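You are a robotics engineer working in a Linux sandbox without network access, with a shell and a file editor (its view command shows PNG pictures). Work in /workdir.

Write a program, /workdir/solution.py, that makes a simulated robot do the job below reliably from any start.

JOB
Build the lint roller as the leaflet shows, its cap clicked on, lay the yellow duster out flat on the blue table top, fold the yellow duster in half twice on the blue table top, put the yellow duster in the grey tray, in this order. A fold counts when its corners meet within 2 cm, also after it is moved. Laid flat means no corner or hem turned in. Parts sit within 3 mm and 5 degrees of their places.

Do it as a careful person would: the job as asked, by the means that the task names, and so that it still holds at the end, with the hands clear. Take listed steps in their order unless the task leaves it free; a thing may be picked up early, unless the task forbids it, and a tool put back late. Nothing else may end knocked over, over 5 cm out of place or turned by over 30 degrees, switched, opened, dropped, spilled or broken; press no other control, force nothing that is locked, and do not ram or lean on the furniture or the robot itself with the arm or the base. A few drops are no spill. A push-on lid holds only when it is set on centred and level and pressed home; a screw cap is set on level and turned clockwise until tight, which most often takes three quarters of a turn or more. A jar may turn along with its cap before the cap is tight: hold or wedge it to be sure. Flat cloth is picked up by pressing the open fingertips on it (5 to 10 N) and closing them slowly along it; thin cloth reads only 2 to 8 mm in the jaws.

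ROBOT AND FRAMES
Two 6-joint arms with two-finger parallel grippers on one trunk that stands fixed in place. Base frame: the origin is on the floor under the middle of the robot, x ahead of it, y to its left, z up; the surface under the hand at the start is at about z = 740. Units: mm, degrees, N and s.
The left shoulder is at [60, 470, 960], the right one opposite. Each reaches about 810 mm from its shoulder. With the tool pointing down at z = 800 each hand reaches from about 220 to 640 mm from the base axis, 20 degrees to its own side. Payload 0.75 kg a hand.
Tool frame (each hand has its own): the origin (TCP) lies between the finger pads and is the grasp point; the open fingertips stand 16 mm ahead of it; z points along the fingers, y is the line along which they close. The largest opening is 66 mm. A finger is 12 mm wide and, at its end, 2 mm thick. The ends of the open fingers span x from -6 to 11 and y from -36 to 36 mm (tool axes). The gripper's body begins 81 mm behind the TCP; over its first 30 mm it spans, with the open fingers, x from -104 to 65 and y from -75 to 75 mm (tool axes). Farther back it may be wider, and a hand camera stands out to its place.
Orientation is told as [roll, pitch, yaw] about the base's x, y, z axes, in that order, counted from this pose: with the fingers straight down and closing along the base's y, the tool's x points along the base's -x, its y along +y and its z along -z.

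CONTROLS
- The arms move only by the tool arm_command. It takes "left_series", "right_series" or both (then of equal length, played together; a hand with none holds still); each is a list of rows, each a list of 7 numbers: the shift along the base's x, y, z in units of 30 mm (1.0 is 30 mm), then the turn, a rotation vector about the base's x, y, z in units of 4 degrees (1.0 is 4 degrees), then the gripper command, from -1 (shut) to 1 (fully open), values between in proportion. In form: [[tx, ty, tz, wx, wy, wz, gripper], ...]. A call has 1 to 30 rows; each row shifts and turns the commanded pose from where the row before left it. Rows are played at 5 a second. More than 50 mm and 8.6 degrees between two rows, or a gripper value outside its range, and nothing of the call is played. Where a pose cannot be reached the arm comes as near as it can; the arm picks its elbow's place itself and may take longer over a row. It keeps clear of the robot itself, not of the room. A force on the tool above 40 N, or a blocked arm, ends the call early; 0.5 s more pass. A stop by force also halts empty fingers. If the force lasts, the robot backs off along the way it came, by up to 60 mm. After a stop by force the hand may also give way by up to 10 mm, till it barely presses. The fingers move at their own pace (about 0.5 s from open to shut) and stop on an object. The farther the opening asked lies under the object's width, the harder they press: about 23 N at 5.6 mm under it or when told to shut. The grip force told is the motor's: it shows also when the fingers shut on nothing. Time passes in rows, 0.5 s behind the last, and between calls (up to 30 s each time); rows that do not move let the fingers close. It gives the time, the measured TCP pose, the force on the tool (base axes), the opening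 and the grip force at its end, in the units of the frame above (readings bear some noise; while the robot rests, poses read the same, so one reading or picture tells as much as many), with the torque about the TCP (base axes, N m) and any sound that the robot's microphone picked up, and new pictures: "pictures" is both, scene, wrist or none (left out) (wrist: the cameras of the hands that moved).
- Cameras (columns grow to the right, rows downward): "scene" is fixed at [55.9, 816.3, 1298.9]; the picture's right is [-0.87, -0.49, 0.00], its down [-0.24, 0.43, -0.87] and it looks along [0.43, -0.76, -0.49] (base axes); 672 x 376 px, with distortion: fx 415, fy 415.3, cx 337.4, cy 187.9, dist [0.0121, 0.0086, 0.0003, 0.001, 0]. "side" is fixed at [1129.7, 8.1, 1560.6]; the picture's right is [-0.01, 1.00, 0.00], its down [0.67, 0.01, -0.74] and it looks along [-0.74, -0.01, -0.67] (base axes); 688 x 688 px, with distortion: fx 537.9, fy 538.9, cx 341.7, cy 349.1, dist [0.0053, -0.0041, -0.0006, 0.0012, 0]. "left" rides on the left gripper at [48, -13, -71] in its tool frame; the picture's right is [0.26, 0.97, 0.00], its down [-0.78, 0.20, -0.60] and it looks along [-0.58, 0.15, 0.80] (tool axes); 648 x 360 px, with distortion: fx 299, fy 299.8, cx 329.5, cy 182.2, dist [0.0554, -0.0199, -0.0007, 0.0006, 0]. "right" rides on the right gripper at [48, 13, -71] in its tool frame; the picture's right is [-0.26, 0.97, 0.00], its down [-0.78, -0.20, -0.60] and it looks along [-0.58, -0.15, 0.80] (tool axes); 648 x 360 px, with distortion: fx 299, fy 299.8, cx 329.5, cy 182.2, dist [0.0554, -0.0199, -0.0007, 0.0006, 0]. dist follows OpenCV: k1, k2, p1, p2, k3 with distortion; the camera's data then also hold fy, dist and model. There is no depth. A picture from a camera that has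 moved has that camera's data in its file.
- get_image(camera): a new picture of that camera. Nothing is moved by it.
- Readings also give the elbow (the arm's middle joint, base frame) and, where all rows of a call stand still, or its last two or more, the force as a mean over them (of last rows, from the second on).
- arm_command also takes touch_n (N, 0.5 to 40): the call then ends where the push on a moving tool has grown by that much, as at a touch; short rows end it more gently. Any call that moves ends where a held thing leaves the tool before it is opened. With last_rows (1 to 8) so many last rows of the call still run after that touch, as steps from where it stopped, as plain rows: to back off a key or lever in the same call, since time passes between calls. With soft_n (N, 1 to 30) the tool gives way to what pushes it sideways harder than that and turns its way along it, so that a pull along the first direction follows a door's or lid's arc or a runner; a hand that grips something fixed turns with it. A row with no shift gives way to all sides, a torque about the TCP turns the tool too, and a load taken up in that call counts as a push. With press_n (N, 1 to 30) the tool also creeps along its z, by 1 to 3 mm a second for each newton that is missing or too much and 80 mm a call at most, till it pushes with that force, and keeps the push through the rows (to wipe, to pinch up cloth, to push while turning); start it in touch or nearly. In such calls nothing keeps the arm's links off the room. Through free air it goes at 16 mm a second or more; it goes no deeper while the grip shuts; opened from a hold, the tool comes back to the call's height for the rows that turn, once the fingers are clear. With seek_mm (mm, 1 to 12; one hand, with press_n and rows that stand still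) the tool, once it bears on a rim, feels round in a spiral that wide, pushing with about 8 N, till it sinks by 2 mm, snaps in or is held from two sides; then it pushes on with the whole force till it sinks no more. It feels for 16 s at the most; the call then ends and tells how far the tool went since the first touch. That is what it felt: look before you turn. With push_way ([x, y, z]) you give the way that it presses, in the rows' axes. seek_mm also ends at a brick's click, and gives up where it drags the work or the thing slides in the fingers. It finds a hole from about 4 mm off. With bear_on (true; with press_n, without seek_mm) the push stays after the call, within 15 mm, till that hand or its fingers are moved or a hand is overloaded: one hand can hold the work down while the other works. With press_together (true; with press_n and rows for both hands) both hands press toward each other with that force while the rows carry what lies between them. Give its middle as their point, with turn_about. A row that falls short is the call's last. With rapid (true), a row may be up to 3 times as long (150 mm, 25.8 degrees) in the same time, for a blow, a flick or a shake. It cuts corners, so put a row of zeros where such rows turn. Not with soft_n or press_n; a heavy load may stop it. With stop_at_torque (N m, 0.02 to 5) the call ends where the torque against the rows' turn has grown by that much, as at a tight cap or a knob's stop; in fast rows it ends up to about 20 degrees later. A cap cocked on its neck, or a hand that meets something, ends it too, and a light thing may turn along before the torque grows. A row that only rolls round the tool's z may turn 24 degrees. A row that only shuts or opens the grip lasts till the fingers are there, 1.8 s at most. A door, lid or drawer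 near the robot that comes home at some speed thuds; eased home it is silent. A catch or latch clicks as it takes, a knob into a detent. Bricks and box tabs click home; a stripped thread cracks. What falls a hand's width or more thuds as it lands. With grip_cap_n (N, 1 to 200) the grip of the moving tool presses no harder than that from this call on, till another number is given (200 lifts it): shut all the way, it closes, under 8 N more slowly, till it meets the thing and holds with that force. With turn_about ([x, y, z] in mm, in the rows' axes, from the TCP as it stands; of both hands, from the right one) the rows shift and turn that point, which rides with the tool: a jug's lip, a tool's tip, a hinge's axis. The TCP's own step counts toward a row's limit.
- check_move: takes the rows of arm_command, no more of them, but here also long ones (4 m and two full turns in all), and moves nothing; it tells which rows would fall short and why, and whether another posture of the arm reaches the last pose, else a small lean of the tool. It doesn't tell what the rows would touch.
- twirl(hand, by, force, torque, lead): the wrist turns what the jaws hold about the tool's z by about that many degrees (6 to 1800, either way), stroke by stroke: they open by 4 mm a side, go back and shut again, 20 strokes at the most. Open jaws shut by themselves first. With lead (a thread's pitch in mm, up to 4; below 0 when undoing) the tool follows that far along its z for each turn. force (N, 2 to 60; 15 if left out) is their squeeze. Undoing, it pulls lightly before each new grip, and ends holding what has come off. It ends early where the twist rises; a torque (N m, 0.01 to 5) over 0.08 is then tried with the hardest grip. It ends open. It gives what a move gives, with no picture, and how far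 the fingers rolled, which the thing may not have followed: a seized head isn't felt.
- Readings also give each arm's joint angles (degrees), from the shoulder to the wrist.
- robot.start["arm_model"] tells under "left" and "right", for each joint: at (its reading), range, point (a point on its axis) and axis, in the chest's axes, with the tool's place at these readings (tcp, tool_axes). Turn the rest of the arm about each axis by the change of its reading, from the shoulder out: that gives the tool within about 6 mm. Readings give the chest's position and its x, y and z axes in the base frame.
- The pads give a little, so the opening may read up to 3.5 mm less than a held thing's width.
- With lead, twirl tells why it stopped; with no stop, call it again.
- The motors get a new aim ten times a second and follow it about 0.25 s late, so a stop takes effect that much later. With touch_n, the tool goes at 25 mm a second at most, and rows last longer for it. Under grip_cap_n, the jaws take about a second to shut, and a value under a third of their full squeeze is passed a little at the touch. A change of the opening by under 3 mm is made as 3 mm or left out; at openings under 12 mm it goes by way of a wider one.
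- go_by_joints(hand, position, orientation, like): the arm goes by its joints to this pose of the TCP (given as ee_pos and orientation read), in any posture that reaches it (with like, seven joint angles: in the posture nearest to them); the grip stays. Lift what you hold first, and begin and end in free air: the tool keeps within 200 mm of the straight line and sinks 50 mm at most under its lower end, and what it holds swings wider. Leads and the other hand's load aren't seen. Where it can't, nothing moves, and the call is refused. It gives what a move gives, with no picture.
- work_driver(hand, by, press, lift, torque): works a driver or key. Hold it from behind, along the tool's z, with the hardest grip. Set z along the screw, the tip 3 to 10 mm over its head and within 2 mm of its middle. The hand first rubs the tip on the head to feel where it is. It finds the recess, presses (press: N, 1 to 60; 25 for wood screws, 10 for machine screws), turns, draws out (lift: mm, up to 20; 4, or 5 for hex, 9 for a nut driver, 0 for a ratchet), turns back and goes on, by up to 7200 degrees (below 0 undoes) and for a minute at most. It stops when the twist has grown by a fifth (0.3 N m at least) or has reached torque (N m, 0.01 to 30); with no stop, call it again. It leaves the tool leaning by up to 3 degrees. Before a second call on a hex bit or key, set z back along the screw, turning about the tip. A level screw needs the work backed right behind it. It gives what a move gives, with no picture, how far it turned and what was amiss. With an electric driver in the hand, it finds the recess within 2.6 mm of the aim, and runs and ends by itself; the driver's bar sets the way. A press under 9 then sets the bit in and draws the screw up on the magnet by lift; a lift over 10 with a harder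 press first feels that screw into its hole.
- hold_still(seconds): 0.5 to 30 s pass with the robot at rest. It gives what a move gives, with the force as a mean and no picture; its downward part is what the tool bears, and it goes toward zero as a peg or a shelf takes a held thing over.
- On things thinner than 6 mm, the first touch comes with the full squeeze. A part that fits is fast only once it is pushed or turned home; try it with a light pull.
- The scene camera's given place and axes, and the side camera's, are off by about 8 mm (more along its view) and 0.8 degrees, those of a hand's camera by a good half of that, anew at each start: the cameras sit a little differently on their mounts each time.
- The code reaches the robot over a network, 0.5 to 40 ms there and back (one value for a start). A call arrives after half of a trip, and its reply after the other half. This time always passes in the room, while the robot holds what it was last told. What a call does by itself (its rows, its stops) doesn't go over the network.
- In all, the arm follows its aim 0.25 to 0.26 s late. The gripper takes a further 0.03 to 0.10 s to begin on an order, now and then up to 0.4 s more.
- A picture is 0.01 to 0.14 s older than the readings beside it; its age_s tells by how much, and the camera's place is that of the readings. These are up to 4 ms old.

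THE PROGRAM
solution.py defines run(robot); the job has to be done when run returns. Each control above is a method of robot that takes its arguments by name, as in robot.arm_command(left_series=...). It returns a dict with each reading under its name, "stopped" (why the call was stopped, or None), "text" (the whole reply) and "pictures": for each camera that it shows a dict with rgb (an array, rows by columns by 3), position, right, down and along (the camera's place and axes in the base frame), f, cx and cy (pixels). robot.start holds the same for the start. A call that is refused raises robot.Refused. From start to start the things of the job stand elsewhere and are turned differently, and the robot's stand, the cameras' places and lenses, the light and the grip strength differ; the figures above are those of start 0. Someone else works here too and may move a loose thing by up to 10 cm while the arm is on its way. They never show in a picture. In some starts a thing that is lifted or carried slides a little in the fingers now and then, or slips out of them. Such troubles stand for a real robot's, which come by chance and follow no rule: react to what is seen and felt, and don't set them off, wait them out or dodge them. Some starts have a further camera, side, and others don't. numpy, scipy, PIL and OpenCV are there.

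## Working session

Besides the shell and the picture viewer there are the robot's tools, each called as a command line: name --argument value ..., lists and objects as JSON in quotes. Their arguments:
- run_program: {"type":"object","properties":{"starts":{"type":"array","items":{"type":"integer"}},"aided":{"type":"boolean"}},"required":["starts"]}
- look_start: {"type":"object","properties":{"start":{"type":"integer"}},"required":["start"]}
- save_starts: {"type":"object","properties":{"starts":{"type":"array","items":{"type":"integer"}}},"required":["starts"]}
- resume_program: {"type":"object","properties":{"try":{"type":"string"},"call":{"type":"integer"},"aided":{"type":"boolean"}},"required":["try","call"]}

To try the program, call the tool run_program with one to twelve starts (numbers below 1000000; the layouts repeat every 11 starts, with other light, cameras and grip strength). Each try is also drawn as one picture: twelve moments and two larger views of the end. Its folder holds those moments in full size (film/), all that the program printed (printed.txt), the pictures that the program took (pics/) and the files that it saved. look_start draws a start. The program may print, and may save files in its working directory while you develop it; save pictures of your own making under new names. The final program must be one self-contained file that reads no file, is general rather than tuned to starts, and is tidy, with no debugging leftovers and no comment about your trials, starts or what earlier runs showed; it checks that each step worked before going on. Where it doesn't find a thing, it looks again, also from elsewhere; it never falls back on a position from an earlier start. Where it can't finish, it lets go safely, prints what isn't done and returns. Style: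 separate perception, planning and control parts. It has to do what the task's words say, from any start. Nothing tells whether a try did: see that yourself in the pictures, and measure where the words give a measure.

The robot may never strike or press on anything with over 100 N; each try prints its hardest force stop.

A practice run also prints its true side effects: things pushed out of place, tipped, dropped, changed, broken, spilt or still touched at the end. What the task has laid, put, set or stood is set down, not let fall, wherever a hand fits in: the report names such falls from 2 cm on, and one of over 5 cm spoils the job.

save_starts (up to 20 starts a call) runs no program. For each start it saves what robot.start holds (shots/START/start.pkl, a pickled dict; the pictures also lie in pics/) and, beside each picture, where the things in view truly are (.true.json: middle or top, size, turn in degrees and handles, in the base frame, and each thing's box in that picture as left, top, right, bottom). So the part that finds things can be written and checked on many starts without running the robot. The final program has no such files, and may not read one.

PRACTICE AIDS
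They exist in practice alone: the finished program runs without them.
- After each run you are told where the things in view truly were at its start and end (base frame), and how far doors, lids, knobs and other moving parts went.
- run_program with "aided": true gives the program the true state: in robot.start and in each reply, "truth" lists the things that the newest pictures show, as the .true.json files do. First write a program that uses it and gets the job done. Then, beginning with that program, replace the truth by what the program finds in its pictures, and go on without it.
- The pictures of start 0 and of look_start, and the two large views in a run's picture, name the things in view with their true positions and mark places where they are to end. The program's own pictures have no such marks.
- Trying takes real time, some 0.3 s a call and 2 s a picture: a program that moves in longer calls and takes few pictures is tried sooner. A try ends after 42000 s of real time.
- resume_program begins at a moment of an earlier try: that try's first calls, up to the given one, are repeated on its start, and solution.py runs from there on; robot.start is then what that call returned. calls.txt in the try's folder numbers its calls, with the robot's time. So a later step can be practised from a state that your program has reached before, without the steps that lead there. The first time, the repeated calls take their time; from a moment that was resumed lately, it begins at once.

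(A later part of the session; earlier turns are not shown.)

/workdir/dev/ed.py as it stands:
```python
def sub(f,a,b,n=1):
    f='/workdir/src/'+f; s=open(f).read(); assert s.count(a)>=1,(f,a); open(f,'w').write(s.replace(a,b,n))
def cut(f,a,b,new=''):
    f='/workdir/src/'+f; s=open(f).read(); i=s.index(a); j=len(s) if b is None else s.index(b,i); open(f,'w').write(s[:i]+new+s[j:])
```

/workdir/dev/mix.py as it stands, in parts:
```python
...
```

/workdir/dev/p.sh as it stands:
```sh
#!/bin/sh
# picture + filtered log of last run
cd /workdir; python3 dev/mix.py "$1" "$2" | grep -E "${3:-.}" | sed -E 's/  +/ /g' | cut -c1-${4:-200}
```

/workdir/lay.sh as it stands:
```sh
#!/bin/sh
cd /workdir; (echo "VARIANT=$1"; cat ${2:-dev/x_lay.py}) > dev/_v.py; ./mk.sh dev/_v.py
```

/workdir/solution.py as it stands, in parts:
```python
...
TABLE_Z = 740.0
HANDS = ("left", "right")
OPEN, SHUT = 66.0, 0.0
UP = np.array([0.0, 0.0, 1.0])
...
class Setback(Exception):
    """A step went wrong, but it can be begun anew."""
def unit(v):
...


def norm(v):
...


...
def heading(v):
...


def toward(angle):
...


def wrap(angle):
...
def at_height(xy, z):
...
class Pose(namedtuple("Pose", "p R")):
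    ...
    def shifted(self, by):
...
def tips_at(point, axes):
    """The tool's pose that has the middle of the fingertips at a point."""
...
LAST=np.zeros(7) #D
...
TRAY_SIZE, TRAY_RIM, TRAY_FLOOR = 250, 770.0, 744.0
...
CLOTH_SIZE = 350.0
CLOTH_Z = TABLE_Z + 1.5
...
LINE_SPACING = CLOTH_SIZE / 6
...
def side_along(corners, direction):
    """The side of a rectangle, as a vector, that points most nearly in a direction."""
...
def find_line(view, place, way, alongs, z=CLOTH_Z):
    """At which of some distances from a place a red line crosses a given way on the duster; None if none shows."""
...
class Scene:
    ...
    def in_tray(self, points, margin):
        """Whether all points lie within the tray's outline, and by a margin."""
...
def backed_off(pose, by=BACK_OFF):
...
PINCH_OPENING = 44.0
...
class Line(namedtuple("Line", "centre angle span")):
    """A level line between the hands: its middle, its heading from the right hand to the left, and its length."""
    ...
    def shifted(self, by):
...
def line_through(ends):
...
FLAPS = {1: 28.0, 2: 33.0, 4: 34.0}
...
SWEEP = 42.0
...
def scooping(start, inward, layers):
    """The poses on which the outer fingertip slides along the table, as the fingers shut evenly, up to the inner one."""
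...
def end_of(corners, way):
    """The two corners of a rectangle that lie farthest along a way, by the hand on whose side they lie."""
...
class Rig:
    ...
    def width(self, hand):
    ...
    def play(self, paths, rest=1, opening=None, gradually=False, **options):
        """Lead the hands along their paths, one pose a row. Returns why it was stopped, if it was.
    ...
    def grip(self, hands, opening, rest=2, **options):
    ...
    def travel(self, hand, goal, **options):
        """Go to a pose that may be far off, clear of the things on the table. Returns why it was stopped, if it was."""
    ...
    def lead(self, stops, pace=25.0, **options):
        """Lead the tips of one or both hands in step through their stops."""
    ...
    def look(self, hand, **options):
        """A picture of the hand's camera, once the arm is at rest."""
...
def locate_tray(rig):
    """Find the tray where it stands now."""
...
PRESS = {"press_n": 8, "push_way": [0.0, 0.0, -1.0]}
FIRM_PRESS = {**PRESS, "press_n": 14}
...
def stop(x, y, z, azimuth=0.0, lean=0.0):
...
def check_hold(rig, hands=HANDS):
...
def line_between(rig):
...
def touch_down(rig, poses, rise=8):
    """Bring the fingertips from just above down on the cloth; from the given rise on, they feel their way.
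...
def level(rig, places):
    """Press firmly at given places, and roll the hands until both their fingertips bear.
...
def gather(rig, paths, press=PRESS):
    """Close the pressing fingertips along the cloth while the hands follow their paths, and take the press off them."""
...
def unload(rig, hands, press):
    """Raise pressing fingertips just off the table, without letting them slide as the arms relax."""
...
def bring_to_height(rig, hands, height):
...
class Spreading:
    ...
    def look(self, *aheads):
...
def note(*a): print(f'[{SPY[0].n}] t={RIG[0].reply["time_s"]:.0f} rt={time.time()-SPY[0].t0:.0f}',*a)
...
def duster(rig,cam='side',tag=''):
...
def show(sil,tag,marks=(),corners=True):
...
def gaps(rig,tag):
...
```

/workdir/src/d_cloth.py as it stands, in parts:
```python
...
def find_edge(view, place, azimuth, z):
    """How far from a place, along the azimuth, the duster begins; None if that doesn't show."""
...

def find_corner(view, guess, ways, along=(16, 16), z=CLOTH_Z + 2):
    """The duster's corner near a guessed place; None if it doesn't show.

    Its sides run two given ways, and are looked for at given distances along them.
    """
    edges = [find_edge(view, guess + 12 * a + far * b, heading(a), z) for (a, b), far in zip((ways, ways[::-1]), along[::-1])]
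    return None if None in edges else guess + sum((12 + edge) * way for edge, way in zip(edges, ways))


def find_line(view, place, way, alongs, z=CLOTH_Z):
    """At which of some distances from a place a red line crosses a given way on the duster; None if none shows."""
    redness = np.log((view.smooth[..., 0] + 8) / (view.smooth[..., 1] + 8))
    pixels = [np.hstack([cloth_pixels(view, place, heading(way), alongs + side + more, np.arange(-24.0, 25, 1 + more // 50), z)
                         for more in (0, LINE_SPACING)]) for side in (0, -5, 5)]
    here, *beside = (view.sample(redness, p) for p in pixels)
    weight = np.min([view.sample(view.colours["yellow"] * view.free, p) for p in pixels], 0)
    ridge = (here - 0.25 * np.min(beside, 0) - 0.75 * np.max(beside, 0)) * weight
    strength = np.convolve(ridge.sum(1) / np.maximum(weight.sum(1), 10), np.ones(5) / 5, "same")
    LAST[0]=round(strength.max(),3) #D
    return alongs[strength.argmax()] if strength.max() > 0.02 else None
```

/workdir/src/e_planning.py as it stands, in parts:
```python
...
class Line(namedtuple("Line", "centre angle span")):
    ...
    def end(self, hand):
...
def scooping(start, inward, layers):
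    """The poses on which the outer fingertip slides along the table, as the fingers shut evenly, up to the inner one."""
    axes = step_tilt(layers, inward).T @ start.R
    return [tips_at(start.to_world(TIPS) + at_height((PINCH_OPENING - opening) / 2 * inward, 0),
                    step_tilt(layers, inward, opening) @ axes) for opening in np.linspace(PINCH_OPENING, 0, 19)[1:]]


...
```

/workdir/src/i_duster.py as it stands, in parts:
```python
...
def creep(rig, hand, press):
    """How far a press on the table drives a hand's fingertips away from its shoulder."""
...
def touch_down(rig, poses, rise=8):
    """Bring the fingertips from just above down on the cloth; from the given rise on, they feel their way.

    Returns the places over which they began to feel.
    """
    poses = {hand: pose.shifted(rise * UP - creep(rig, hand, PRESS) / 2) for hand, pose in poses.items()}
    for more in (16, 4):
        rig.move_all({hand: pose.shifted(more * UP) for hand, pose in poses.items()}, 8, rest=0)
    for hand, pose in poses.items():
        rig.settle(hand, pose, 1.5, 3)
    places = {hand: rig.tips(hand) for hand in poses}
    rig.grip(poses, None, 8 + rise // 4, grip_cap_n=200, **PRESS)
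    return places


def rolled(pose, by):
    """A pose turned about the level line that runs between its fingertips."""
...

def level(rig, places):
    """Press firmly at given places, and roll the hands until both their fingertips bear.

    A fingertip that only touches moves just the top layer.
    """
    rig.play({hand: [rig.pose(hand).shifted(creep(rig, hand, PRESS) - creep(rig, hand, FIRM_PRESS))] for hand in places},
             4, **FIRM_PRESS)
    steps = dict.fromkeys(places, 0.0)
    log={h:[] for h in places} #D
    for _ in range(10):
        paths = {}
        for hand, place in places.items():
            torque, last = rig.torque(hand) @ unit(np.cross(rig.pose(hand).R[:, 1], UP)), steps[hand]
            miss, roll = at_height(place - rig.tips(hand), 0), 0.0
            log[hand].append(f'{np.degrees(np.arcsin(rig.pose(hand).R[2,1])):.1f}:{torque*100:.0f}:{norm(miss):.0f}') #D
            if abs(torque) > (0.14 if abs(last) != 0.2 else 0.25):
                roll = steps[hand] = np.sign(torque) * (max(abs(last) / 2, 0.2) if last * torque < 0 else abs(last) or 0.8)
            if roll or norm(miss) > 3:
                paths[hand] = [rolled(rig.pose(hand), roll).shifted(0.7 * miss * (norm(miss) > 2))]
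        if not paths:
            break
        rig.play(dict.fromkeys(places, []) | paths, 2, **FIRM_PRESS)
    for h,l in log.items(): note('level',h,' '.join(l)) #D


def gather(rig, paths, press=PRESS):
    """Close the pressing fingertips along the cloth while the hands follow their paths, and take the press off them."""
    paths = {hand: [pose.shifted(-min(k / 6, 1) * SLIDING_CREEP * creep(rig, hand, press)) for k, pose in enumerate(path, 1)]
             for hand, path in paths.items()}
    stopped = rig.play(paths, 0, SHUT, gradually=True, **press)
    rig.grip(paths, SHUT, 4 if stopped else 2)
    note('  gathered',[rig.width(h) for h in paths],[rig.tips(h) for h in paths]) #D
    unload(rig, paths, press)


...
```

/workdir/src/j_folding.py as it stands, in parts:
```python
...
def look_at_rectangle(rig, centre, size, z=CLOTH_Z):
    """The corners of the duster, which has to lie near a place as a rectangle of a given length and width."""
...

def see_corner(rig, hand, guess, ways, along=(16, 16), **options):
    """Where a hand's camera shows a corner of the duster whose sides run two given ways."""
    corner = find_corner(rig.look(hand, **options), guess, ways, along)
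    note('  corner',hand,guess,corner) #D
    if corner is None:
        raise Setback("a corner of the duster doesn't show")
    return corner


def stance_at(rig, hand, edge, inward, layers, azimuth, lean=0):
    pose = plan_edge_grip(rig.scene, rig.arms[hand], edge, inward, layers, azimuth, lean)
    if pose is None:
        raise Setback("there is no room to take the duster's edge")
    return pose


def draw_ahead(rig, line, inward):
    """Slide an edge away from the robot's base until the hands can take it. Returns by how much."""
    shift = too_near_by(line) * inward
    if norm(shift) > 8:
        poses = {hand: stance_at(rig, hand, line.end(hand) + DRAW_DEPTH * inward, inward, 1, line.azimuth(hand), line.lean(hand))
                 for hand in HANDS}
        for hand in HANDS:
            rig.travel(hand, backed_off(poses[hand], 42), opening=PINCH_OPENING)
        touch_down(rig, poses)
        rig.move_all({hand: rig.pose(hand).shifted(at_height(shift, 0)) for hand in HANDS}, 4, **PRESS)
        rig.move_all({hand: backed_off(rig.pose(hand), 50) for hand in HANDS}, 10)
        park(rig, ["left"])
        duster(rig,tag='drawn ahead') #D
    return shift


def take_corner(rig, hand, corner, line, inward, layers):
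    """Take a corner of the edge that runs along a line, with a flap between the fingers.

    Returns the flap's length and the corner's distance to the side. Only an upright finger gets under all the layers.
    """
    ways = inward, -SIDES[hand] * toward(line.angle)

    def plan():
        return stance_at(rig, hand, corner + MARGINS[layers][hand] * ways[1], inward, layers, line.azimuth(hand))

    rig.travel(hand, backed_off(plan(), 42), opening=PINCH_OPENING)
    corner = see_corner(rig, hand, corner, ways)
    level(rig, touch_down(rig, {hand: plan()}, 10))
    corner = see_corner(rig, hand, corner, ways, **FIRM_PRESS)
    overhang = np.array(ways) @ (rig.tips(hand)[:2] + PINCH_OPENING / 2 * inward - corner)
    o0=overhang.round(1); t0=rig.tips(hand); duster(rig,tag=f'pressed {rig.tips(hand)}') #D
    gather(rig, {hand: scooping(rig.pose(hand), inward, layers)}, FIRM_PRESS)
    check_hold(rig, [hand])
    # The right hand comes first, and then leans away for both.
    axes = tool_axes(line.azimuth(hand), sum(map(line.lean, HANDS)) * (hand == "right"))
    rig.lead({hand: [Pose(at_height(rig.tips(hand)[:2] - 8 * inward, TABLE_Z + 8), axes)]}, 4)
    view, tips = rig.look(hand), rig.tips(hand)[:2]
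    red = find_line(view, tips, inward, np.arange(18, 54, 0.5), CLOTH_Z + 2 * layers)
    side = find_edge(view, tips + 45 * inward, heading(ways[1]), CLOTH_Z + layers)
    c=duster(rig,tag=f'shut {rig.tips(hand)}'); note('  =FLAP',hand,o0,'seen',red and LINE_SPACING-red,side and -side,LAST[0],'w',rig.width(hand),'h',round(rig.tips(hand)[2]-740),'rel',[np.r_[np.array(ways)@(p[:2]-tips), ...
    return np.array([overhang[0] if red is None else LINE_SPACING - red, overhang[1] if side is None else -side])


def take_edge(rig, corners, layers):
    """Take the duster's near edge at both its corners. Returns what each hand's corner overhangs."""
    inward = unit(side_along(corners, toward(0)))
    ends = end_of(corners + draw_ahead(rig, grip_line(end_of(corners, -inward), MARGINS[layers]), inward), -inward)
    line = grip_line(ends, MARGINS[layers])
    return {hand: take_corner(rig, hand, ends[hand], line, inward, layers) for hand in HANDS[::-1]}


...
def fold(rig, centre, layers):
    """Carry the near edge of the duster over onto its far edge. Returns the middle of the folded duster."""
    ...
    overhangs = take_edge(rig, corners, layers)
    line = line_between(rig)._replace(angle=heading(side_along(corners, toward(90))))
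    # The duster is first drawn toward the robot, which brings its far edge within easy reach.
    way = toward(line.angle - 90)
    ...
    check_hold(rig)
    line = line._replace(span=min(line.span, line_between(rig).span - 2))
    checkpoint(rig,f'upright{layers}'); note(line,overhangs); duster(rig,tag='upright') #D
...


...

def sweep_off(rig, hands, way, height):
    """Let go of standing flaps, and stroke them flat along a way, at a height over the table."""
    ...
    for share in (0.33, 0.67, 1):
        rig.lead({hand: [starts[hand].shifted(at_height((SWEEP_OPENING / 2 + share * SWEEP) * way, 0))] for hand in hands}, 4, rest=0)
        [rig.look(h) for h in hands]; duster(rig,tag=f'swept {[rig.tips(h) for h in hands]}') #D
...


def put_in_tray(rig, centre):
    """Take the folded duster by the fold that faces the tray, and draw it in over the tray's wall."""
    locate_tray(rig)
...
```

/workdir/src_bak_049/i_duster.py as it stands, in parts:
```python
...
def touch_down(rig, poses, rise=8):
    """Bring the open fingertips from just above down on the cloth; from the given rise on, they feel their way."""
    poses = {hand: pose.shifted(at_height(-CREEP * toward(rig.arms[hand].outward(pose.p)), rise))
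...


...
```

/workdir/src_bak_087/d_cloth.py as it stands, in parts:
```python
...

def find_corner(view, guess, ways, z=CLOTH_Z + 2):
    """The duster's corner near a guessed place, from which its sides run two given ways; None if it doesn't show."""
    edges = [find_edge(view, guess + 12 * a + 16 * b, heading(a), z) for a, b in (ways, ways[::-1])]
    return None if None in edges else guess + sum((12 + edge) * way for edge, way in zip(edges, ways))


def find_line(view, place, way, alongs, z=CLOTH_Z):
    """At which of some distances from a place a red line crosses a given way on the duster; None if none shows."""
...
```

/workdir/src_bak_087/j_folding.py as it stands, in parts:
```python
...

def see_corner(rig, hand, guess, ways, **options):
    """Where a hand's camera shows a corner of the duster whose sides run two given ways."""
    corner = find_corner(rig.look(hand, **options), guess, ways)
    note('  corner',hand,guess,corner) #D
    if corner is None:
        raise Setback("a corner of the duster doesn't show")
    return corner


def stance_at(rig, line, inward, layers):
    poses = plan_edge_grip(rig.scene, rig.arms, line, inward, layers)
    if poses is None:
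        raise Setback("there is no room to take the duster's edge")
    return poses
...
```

```bash
cd /workdir; dev/p.sh left:-7/,right:-4/-1,side:-2/ 4 '.' 250 | tail -42
```

```text
[819] RECT (350.0, 175.0) sides [358.7 173.4 354.2 176. ] faults [2.5 3.2] [[242, 46, 742], [592, 13, 741], [592, 13, 743], [245, 38, 751]] top 751.0
[819] GAPS [ 0. 9. 348. 348. 352. 352.]
[833] drawn ahead [[290, 48, 742], [637, 9, 741], [637, 10, 743], [293, 40, 751]] top 751.0
[835] corner right [ 275.2 -135.7] [ 263.4 -129. ]
[841] level right 2.8:-60:1 2.1:7:1
[842] corner right [ 263.4 -129. ] [ 265.5 -128.2]
[843] pressed [ 275.6 -107. 741.6] [[290, 48, 742], [637, 9, 741], [637, 10, 743], [293, 40, 751]] top 751.0
[845] gathered [3.0] [([ 291.5, -106.4, 742.1])]
[852] shut [ 284. -106.5 750. ] [[273, 29, 748], [628, 7, 742], [627, 8, 744], [279, 20, 756]] top 776.0
[852] =FLAP right [30.1 22.4] seen 24.833333333333336 None 0.087 w 3.0 h 10 rel []
[854] corner left [293.7 39.4] [269.9 27.6]
[860] level left -3.3:61:1 -2.4:-1:1
[861] corner left [269.9 27.6] [270.5 24. ]
[862] pressed [276.3 -1.2 742.1] [[273, 27, 745], [628, 7, 742], [627, 8, 744], [278, 17, 753]] top 777.0
[864] gathered [2.6] [([292.6, -12.3, 742.5])]
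[871] shut [285.7 -12.3 749.8] [[289, 16, 763], [617, 14, 742], [617, 14, 744], [291, 2, 775]] top 779.0
[871] =FLAP left [30.2 24.2] seen 21.833333333333336 None 0.051 w 2.6 h 10 rel [[1.0, -28.0, 13.0], [4.0, -15.0, 25.0]]
[872] checkpoint upright2
[872] Line(centre=([285.1, -59.9]), angle=np.float32(85.444855), span=(88.1517325018267)) {'right': ([24.8, 22.4]), 'left': ([21.8, 24.2])}
[873] upright [[283, 18, 869], [479, 21, 742], [478, 21, 744], [284, 7, 883]] top 884.0
[877] landing [335. -18.3 863.1] [ 325.9 -105.6 864.4] [[338, 12, 871], [479, 21, 742], [478, 21, 744], [341, 0, 885]] top 886.0
[879] far corner [468.5 -6. ] [482.3 15. ] [ 471.5 -119.4] None
[881] landing [384.6 -1.3 845.3] [375.7 -88.2 841.7] [[390, 29, 854], [479, 21, 742], [479, 21, 744], [390, 18, 867]] top 868.0
[883] far corner [482.3 15. ] [478.3 15.3] [ 467.6 -119.1] -15.0
[885] landing [415.6 -5. 801.1] [409.1 -92.1 804.1] [[420, 26, 810], [479, 21, 742], [479, 21, 744], [421, 14, 824]] top 824.0
[889] landing [434.4 -5.5 777.1] [428.4 -93.3 775.6] [[438, 25, 786], [479, 21, 742], [479, 21, 744], [440, 14, 799]] top 800.0
[891] landing [450.9 -7.8 752. ] [444.3 -97.1 752.3] [[456, 23, 760], [482, 18, 745], [480, 19, 752], [456, 12, 774]] top 778.0
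[893] landed [452.1 -8. 752. ] [445. -95.7 750.9] [450.6 -7.4] [443.5 -95.3] [[457, 23, 760], [483, 18, 745], [481, 18, 752], [457, 12, 774]] top 777.0
[894] =AT left line 45.5 0.105 short 14
[895] =AT right line 43.0 0.095 short 12
[899] opened [([464.7, -8.9, 750.4]), ([455.8, -95.2, 749.2])] [[468, 24, 756], [483, 19, 744], [482, 20, 746], [483, 13, 758]] top 771.0
[903] swept [([473.9, -12.2, 748. ]), ([470.9, -97.1, 750.7])] [[478, 20, 752], [492, 16, 745], [490, 16, 748], [491, 10, 758]] top 768.0
[907] swept [([496.3, -9.3, 752.8]), ([485.6, -97.7, 750.6])] [[489, 21, 748], [496, 15, 742], [495, 16, 743], [502, 12, 741]] top 768.0
[911] swept [([504.3, -14.2, 749.9]), ([ 499.8, -100.7, 749.7])] [[498, 16, 744], [504, 9, 740], [504, 11, 741], [512, 6, 742]] top 767.0
[914] checkpoint fold2
[914] [387.2 -45.1]
[915] =FOLD2 [[495, 20, 748], [502, 13, 742], [501, 14, 743], [509, 10, 741]] top 767.0
[915] GAPS [ 1. 8. 8. 9. 10. 17.] rel [[-7, 6, 4], [0, -1, -2], [-1, 0, 0], [7, -4, -2]]
```

View /workdir/view/m.png

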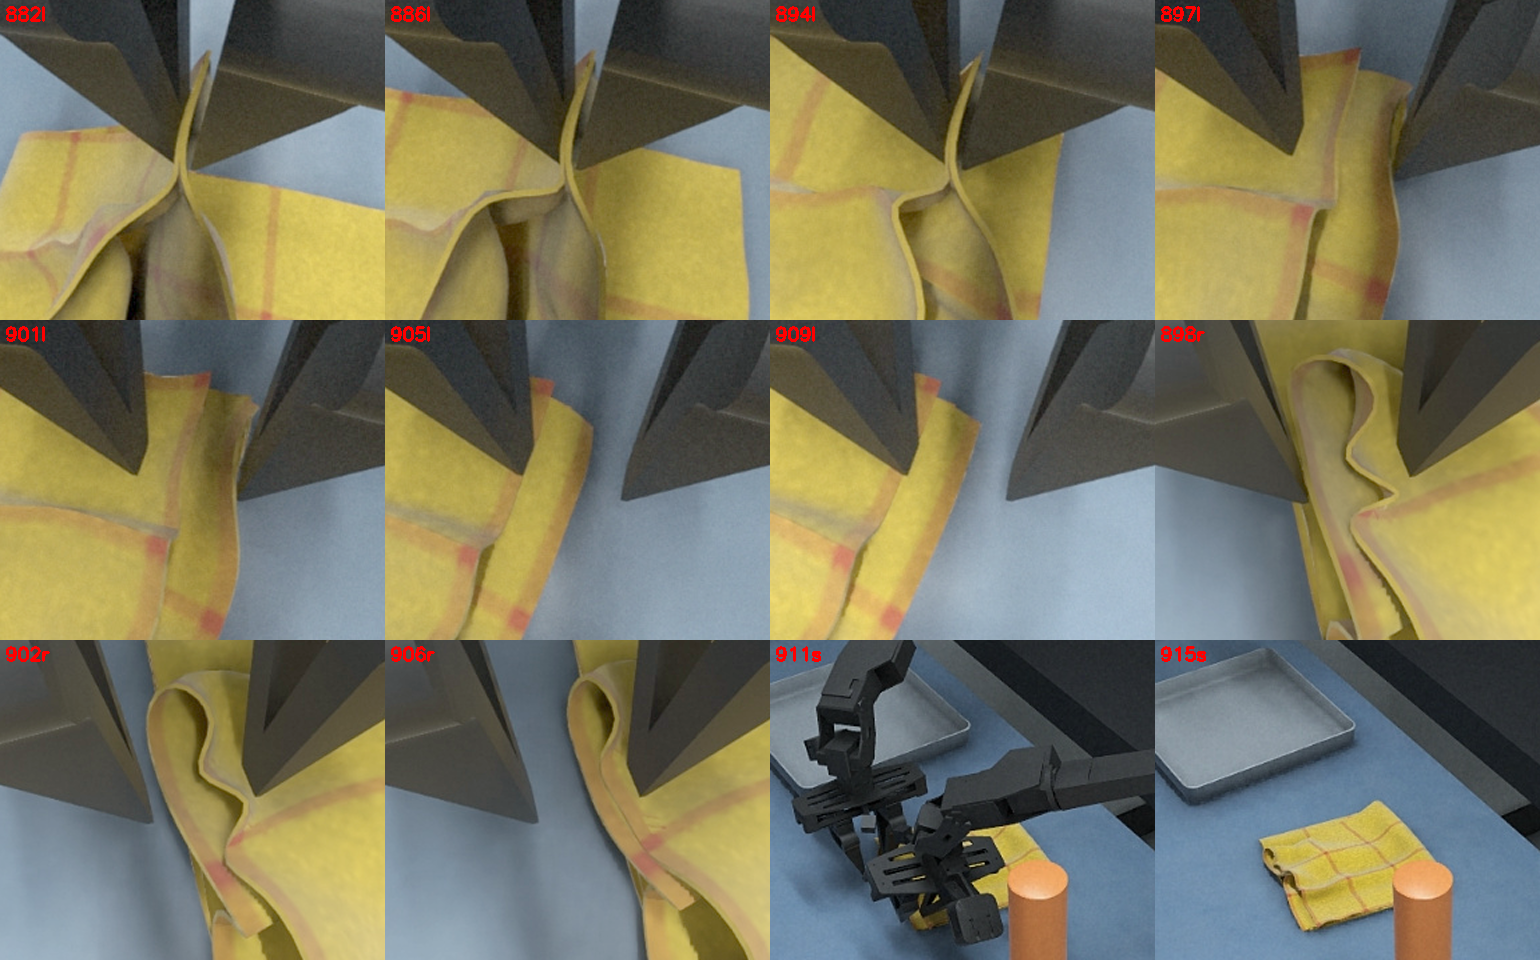

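```bash
cd /workdir; python3 - <<'E'
import sys; sys.path.insert(0,'dev')
from ed import *
cut('j_folding.py','    view, tips = rig.look(hand), rig.tips(hand)[:2]','def take_edge','''    red = find_line(rig.look(hand), rig.tips(hand)[:2], inward, np.arange(18, 54, 0.5), CLOTH_Z + 2 * layers)
    tips=rig.tips(hand)[:2]; c=duster(rig,tag=f'shut {rig.tips(hand)}'); note('  =FLAP',hand,o0,'seen',red and round(LINE_SPACING-red),LAST[0],'w',rig.width(hand),'h',round(rig.tips(hand)[2]-740),'moved',(np.array(ways)@(t1-t0)[:2]).round(),'rel',[np.r_[np.array(ways)@(p[:2]-tips),p[2]-rig.tips(hand)[2]].round().tolist() for p in c if norm(p[:2]-tips)<70]) #D
    return overhang if red is None else np.array([LINE_SPACING - red, overhang[1]])


''')
sub('j_folding.py','''    check_hold(rig, [hand])
    # The right''','''    t1=rig.tips(hand) #D
    check_hold(rig, [hand])
    # The right''')
sub('j_folding.py','''    line = line_between(rig)._replace(angle=heading(side_along(corners, toward(90))))
''','''    edge = line_through(end_of(corners, toward(180)))
    line = Line(line_between(rig).centre, edge.angle, min(edge.span, CLOTH_SIZE / layers) - sum(o[1] for o in overhangs.values()) - 3)
''')
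sub('j_folding.py','line_between(rig).span - 2))','line_between(rig).span + 1))')
cut('j_folding.py','def put_in_tray','# ====','''def turn_packet(rig, centre, goal, way):
    """Slide the folded duster to a place, and turn it so that its last fold, which faces the robot, faces a given way."""
    corners = look_at_rectangle(rig, centre, (CLOTH_SIZE / 2,) * 2, CLOTH_Z + 6)
    turn = wrap(heading(way) - heading(side_along(corners, toward(180))))
    stops = [stop(*corners.mean(0) + share * (goal - corners.mean(0)), TABLE_Z + 5, 20 + (share - 0.5) * turn)
             for share in np.linspace(0, 1, 5)]
    pose = tips_at(*stops[0])
    rig.travel("right", backed_off(pose, 50), opening=OPEN)
    touch_down(rig, {"right": pose}, 14)
    rig.lead({"right": stops[1:]}, 5, rest=0, **PRESS)
    rig.look('right',**PRESS) #D
    unload(rig, ["right"], PRESS)
    bring_to_height(rig, ["right"], 60)
    gaps(rig,'packet turned') #D


def put_in_tray(rig, centre):
    """Take the folded duster by its last fold, which holds all its layers, and draw it in over the tray's wall."""
    locate_tray(rig)
    tray = rig.scene.tray
    way = -tray.R[:2, 1]
    ready = tray.p[:2] - 275 * way
    turn_packet(rig, centre, ready, way)
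    for _ in range(4):
        corners = look_at_rectangle(rig, ready, (CLOTH_SIZE / 2,) * 2, CLOTH_Z + 6)
        inward = unit(side_along(corners, -way))
        pose = stance_at(rig, "right", corners[np.argsort(corners @ inward)[:2]].mean(0), inward, 4, heading(inward) - 90)
        rig.travel("right", pose.shifted(50 * UP), opening=PINCH_OPENING)
        level(rig, touch_down(rig, {"right": pose}, 16))
        rig.look('right',**FIRM_PRESS) #D
        gather(rig, {"right": scooping(rig.pose("right"), inward, 4)}, FIRM_PRESS)
        rig.look('right'); gaps(rig,f'scooped {rig.width("right")}') #D
        if 2.5 < rig.width("right") < 14:
            break
        sweep_off(rig, ["right"], -inward, 12)
    else:
        raise Setback("the folded duster can't be picked up")
    first, last = rig.tips("right")[:2], tray.p[:2] + (CLOTH_SIZE / 4 - FLAPS[4] - 5) * way
    rig.lead({"right": [stop(*place, TABLE_Z + height, heading(way) + 90) for place, height in (
        (first + 15 * way, 35), (first + 45 * way, 62), (last - 110 * way, 62), (last - 60 * way, 45), (last, 24))]}, 10)
    check_hold(rig, ["right"])
    gaps(rig,'in') #D
    sweep_off(rig, ["right"], way, 22, 24)
    corners = look_at_rectangle(rig, tray.p[:2], (CLOTH_SIZE / 2,) * 2, TRAY_FLOOR + 8)
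    note('INTRAY',corners-tray.p[:2]) #D
    if not rig.scene.in_tray(corners, 0):
        raise Setback("the duster doesn't lie within the tray")


''')
sub('j_folding.py','def sweep_off(rig, hands, way, height):','def sweep_off(rig, hands, way, height, length=SWEEP):')
sub('j_folding.py','share * SWEEP) * way','share * length) * way')
E
./lay.sh "dict(ck='082_start58/ck_turned',steps='2t',centre=(400,-55))" dev/x_n1.py; python3 -m pyflakes solution.py 2>/dev/null | head
```

```text
built
```

resume_program --try "082_start58" --call 814 --aided true

```text
start 58: the program ran to its end; ended at 1300 s after 47 calls; force stops 0; side effects: lr duster is still touched; picture: runs/098_start58/film.png
truly, at the start (base frame, mm): roller drum middle [322.0, 168.0, 784.0], turned -48.0 degrees; bearing ring middle [306.0, 338.0, 746.0], turned -147.0 degrees; fresh lint roll middle [402.0, 222.0, 790.0], turned 15.0 degrees; roller cover middle [610.0, 371.0, 802.0], turned -35.0 degrees; roller end cap middle [212.0, 192.0, 749.0], turned 137.0 degrees; yellow duster middle [517.0, -117.0, 762.0], its own corners [[605.0, -31.0, 768.0], [506.0, -91.0, 741.0], [398.0, -151.0, 741.0], [585.0, -128.0, 768.0]], 20% lying open; blue table top top [560.0, -45.0, 740.0], turned -90.0 degrees; tray top [390.0, -390.0, 744.0], turned -90.0 degrees; lint roller handle middle [490.0, 225.0, 849.0], turned -90.0 degrees
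truly, at the end (base frame, mm): roller cover middle [488.0, 224.0, 903.0], turned 15.0 degrees; yellow duster middle [435.0, -70.0, 744.0], its own corners [[262.0, 19.0, 742.0], [617.0, -1.0, 742.0], [616.0, -1.0, 744.0], [265.0, 9.0, 751.0]], 48% lying open; blue table top top [560.0, -45.0, 740.0], turned -90.0 degrees; tray top [390.0, -390.0, 744.0], turned -90.0 degrees; grey tray middle [390.0, -390.0, 755.0], turned -90.0 degrees; lint roller handle middle [489.0, 225.0, 849.0], turned -90.0 degrees
```

```bash
cd /workdir; dev/p.sh left:-7/,right:-3/,side:-2/ 3 '.' 250 | tail -14
```

```text
[819] RECT (350.0, 175.0) sides [358. 173.8 354.1 175.7] faults [2.8 3.5] [[242, 46, 742], [592, 13, 741], [592, 13, 743], [245, 38, 751]] top 751.0
[819] GAPS [ 0. 9. 348. 348. 352. 352.]
[832] drawn ahead [[291, 44, 742], [636, 5, 741], [636, 6, 743], [294, 36, 751]] top 751.0
[834] corner right [ 275.3 -135.8] [ 263.5 -133.7]
[846] level right 3.2:-49:7 2.7:-32:6 2.3:-26:6 1.7:30:5 2.1:-15:3 2.1:-15:3
[847] corner right [ 263.5 -133.7] [ 262.1 -137.1]
[848] pressed [ 276.4 -110.3 741.7] [[288, 41, 742], [636, 5, 741], [636, 6, 743], [291, 33, 751]] top 751.0
[850] gathered [5.6] [([ 287.6, -123.4, 741.7])]
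[857] shut [ 278.5 -122.5 749.6] [[262, 19, 742], [617, -1, 742], [617, -1, 744], [266, 9, 751]] top 768.0
[857] =FLAP right [33.7 28.3] seen 31 0.116 w 5.0 h 10 moved [ 12. -11.] rel []
[859] corner left [293.2 39. ] None
[859] SETBACK a corner of the duster doesn't show
```

View /workdir/view/m.png

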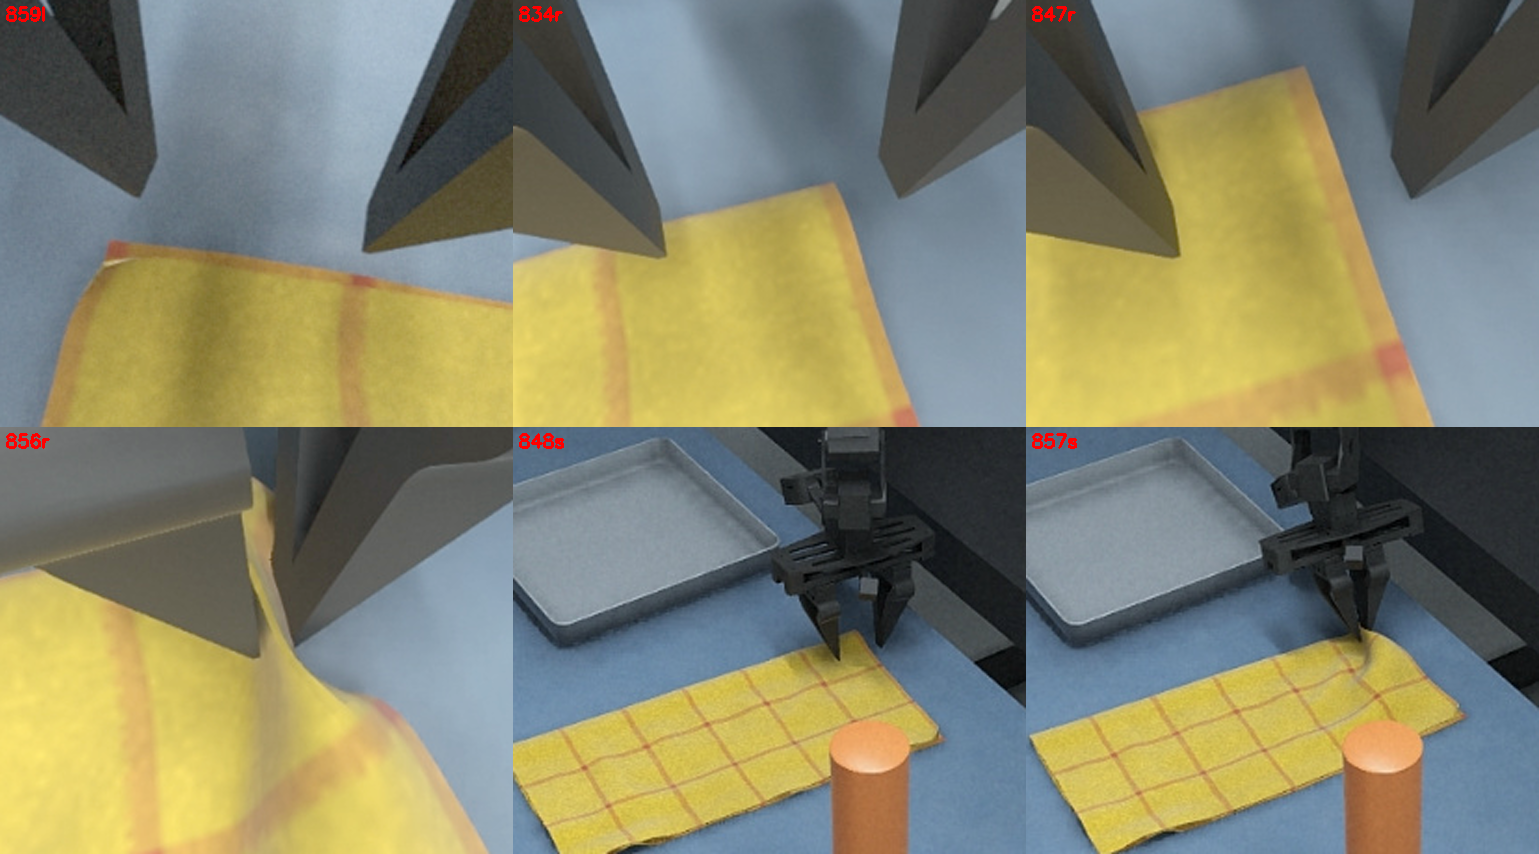

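```bash
cd /workdir; python3 - <<'E'
import sys; sys.path.insert(0,'dev')
from ed import *
cut('i_duster.py','def level(rig, places):','def gather','''def level(rig, hand):
    """Press firmly, and roll the hand until both its fingertips bear."""
    rig.play({hand: [rig.pose(hand).shifted(creep(rig, hand, PRESS) - creep(rig, hand, FIRM_PRESS))]}, 4, **FIRM_PRESS)
    roll = 0.0
    log=[] #D
    for _ in range(8):
        torque = rig.torque(hand) @ unit(np.cross(rig.pose(hand).R[:, 1], UP))
        log.append(f'{np.degrees(np.arcsin(rig.pose(hand).R[2,1])):.1f}:{torque*100:.0f}') #D
        if abs(torque) < (0.16 if abs(roll) != 0.2 else 0.25):
            break
        roll = np.sign(torque) * (max(abs(roll) / 2, 0.2) if roll * torque < 0 else abs(roll) or 0.8)
        rig.play({hand: [rolled(rig.pose(hand), roll)]}, 2, **FIRM_PRESS)
    note('level',hand,' '.join(log)) #D


''')
sub('i_duster.py','''they feel their way.

    Returns the places over which they began to feel.
    """''','''they feel their way."""''')
sub('i_duster.py','''    places = {hand: rig.tips(hand) for hand in poses}
    rig.grip(poses, None, 8 + rise // 4, grip_cap_n=200, **PRESS)
    return places
''','''    rig.grip(poses, None, 8 + rise // 4, grip_cap_n=200, **PRESS)
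''')
sub('j_folding.py','''    level(rig, touch_down(rig, {hand: plan()}, 10))
''','''    touch_down(rig, {hand: plan()}, 10)
    level(rig, hand)
''')
sub('j_folding.py','''        level(rig, touch_down(rig, {"right": pose}, 16))
''','''        touch_down(rig, {"right": pose}, 16)
        level(rig, "right")
''')
sub('e_planning.py','at_height((PINCH_OPENING - opening) / 2 * inward, 0)','at_height((PINCH_OPENING - opening) * 0.58 * inward, 0)')
cut('j_folding.py','def see_corner','def stance_at','''def see_corner(rig, hand, guess, ways, **options):
    """Where a hand's camera shows a corner of the duster whose sides run two given ways."""
    view = rig.look(hand, **options)
    for shift in sorted(product((0, 22, -22), repeat=2), key=norm):
        corner = find_corner(view, guess + np.array(shift) @ ways, ways)
        if corner is not None:
            better = find_corner(view, corner, ways)
            note('  corner',hand,guess,shift,corner,better) #D
            return corner if better is None else better
    raise Setback("a corner of the duster doesn't show")


''')
cut('d_cloth.py','def find_corner','def find_line','''def find_corner(view, guess, ways, z=CLOTH_Z + 2):
    """The duster's corner near a guessed place, from which its sides run two given ways; None if it doesn't show."""
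    edges = [find_edge(view, guess + 12 * a + 16 * b, heading(a), z) for a, b in (ways, ways[::-1])]
    return None if None in edges else guess + sum((12 + edge) * way for edge, way in zip(edges, ways))


''')
sub('j_folding.py','''rig.pose(hand).shifted(at_height(shift, 0)) for hand in HANDS}, 4, **PRESS)''','''rig.pose(hand).shifted(at_height(shift + 10 * inward, 0)) for hand in HANDS}, 4, **PRESS)''')
sub('j_folding.py','''    return {hand: take_corner(rig, hand, ends[hand], line, inward, layers) for hand in HANDS[::-1]}
''','''    right = take_corner(rig, "right", ends["right"], line, inward, layers)
    # Raising a flap draws the edge's other end along.
    drawn = rig.tips("right")[:2] - line.end("right") - FLAPS[layers] * inward - 8 * toward(line.angle)
    return {"left": take_corner(rig, "left", ends["left"] + drawn, line, inward, layers), "right": right}
''')
sub('j_folding.py','rig.tips(hand)[:2] - 8 * inward, TABLE_Z + 8)','rig.tips(hand)[:2] - 4 * inward, TABLE_Z + 7)')
E
./lay.sh "dict(ck='082_start58/ck_turned',steps='2t',centre=(400,-55))" dev/x_n1.py; python3 -m pyflakes solution.py 2>/dev/null | head
```

```text
built
```

resume_program --try "082_start58" --call 814 --aided true

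```text
start 58: the program ran to its end; ended at 1459 s after 185 calls; force stops 0; side effects: none; picture: runs/099_start58/film.png
truly, at the start (base frame, mm): roller drum middle [322.0, 168.0, 784.0], turned -48.0 degrees; bearing ring middle [306.0, 338.0, 746.0], turned -147.0 degrees; fresh lint roll middle [402.0, 222.0, 790.0], turned 15.0 degrees; roller cover middle [610.0, 371.0, 802.0], turned -35.0 degrees; roller end cap middle [212.0, 192.0, 749.0], turned 137.0 degrees; yellow duster middle [517.0, -117.0, 762.0], its own corners [[605.0, -31.0, 768.0], [506.0, -91.0, 741.0], [398.0, -151.0, 741.0], [585.0, -128.0, 768.0]], 20% lying open; blue table top top [560.0, -45.0, 740.0], turned -90.0 degrees; tray top [390.0, -390.0, 744.0], turned -90.0 degrees; lint roller handle middle [490.0, 225.0, 849.0], turned -90.0 degrees
truly, at the end (base frame, mm): roller cover middle [488.0, 224.0, 903.0], turned 15.0 degrees; yellow duster middle [382.0, -381.0, 748.0], its own corners [[288.0, -320.0, 750.0], [298.0, -292.0, 747.0], [297.0, -294.0, 748.0], [306.0, -297.0, 750.0]], 26% lying open; blue table top top [560.0, -45.0, 740.0], turned -90.0 degrees; tray top [390.0, -390.0, 744.0], turned -90.0 degrees; grey tray middle [390.0, -390.0, 755.0], turned -90.0 degrees; lint roller handle middle [489.0, 225.0, 849.0], turned -90.0 degrees
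```

```bash
cd /workdir; dev/p.sh left:-6/,right:-14/-12,right:-9/-2,side:-1/ 4 '.' 230 | grep -v "corner " | tail -52
```

```text
[850] gathered [6.6] [([ 305.8, -101.7, 741.8])]
[857] shut [ 300.4 -101.1 747.9] [[292, 42, 742], [645, 3, 742], [645, 3, 743], [294, 32, 751]] top 767.0
[857] =FLAP right [34.1 29.3] seen 28 0.119 w 6.3 h 8 moved [16. 1.] rel []
[866] level left -3.1:57 -2.3:-7
[868] pressed [296. 6.2 742. ] [[292, 41, 742], [645, 3, 742], [645, 3, 743], [295, 30, 751]] top 768.0
[870] gathered [8.6] [([311.5, 0.1, 742.1])]
[877] shut [308. 0.6 746.3] [[301, 31, 755], [636, 10, 742], [635, 12, 743], [310, 18, 766]] top 771.0
[877] =FLAP left [32.2 29.4] seen 27 0.084 w 3.6 h 6 moved [17. 4.] rel [[-10.0, -30.0, 9.0], [0.0, -18.0, 20.0]]
[878] checkpoint upright2
[878] Line(centre=([304.3, -50.6]), angle=np.float32(83.852325), span=(108.32848679042685)) {'left': ([26.8, 29.4]), 'right': ([28.3, 29.3])}
[879] upright [[288, 46, 860], [479, 22, 742], [478, 23, 743], [282, 28, 878]] top 882.0
[883] landing [331.1 2.3 863.9] [ 319.9 -104.4 864.3] [[340, 42, 863], [479, 22, 742], [478, 23, 743], [334, 23, 881]] top 884.0
[887] landing [375.8 -2.9 841.7] [ 363.2 -109.4 844.2] [[383, 37, 841], [479, 22, 742], [478, 23, 743], [379, 18, 859]] top 863.0
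[891] landing [408.3 -6.2 805.4] [ 399. -113.4 804. ] [[414, 33, 805], [479, 22, 742], [478, 23, 743], [411, 15, 823]] top 826.0
[895] landing [428.7 -8.1 775.6] [ 416.8 -115.2 775.4] [[432, 31, 776], [479, 22, 742], [478, 23, 743], [432, 13, 793]] top 796.0
[897] landing [443.2 -8.3 750.8] [ 431.9 -115.8 750.4] [[447, 32, 752], [480, 21, 745], [478, 22, 749], [446, 13, 768]] top 772.0
[899] landed [443.8 -8. 748.2] [ 433. -116.2 751.6] [443.4 -9.1] [ 432.4 -116.9] [[446, 32, 750], [479, 22, 746], [476, 23, 753], [446, 13, 766]] top 769.0
[900] =AT left line 35.0 0.11 short 8
[901] =AT right line 32.0 0.094 short 7
[905] opened [([459.1, -8.4, 750.5]), ([ 446.4, -120. , 751.3])] [[459, 30, 748], [480, 23, 743], [479, 24, 745], [476, 14, 754]] top 762.0
[909] swept [([465.5, -13. , 747.2]), ([ 459.6, -119.1, 750.7])] [[465, 26, 746], [486, 18, 745], [484, 19, 747], [482, 9, 750]] top 762.0
[913] swept [([484.9, -10.6, 750.1]), ([ 474.7, -120.9, 750.3])] [[487, 28, 748], [506, 18, 743], [506, 19, 745], [502, 10, 752]] top 759.0
[917] swept [([500.8, -13.9, 750.6]), ([ 487.6, -121.5, 751.6])] [[490, 25, 748], [508, 16, 741], [507, 18, 742], [506, 9, 744]] top 756.0
[920] checkpoint fold2
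[920] [382.4 -56.5]
[921] =FOLD2 [[489, 27, 748], [507, 18, 742], [506, 19, 744], [505, 10, 746]] top 759.0
[921] GAPS [ 1. 8. 9. 19. 20. 23.] rel [[-13, 8, 3], [5, 0, -3], [4, 0, -1], [3, -8, 1]]
[927] tray [ 382. -394. 770.] 0
[932] RECT (175.0, 175.0) sides [177.2 175.2 177.8 172.7] faults [6.2 4.6] [[489, 27, 748], [507, 18, 742], [506, 19, 744], [505, 10, 746]] top 759.0
[932] GAPS [ 1. 8. 9. 19. 20. 23.]
[947] packet turned [[297, -35, 747], [304, -18, 743], [303, -19, 744], [312, -19, 746]] top 759.0
[947] GAPS [ 1. 8. 9. 17. 18. 22.] rel [[-7, -12, 2], [0, 5, -2], [-1, 4, -1], [8, 4, 1]]
[952] RECT (175.0, 175.0) sides [175.2 175.3 173.8 175.5] faults [2.2 3.7] [[297, -35, 747], [304, -18, 743], [303, -19, 744], [312, -19, 746]] top 759.0
[952] GAPS [ 1. 8. 9. 17. 18. 22.]
[966] level right 6.6:-51 5.5:-34 4.7:-26 3.9:-16 3.3:35 3.8:-27 3.7:-15
[969] gathered [8.9] [([ 382.8, -167.3, 741.9])]
[975] scooped 6.6 [[292, -38, 747], [298, -21, 742], [297, -22, 744], [306, -22, 745]] top 769.0
[975] GAPS [ 1. 8. 9. 17. 18. 21.] rel [[-6, -12, 2], [0, 5, -2], [-1, 4, 0], [8, 4, 0]]
[978] in [[289, -313, 751], [297, -292, 747], [296, -295, 748], [305, -297, 749]] top 792.0
[978] GAPS [ 3. 9. 9. 19. 22. 23.] rel [[-8, -14, 2], [0, 7, -2], [-1, 4, -1], [8, 2, 0]]
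[981] opened [([ 381.1, -448.9, 771.7])] [[290, -313, 750], [298, -292, 747], [297, -294, 748], [306, -297, 749]] top 767.0
[984] swept [([ 381.5, -455.8, 762.2])] [[290, -313, 750], [298, -292, 747], [297, -294, 748], [306, -297, 749]] top 767.0
[987] swept [([ 381.6, -464.7, 761.7])] [[290, -313, 750], [298, -292, 747], [297, -294, 748], [306, -297, 749]] top 766.0
[990] swept [([ 380.3, -473.2, 762. ])] [[288, -320, 750], [298, -292, 747], [297, -294, 748], [306, -297, 750]] top 767.0
[996] RECT (175.0, 175.0) sides [171.8 170.7 181.7 184. ] faults [9.7 6.8] [[288, -320, 750], [298, -292, 747], [297, -294, 748], [306, -297, 750]] top 764.0
[996] GAPS [ 2. 9. 9. 28. 29. 30.]
[996] INTRAY [[-87.4 -85.6]
 [ 84. -72.7]
 [ 84. 98. ]
 [-97.7 98.1]]
[997] =TRAY [[288, -320, 750], [298, -292, 747], [297, -294, 748], [306, -297, 750]] top 764.0
[997] GAPS [ 2. 9. 9. 28. 29. 30.] rel [[-9, -19, 1], [1, 9, -2], [0, 7, -1], [9, 4, 1]]
```

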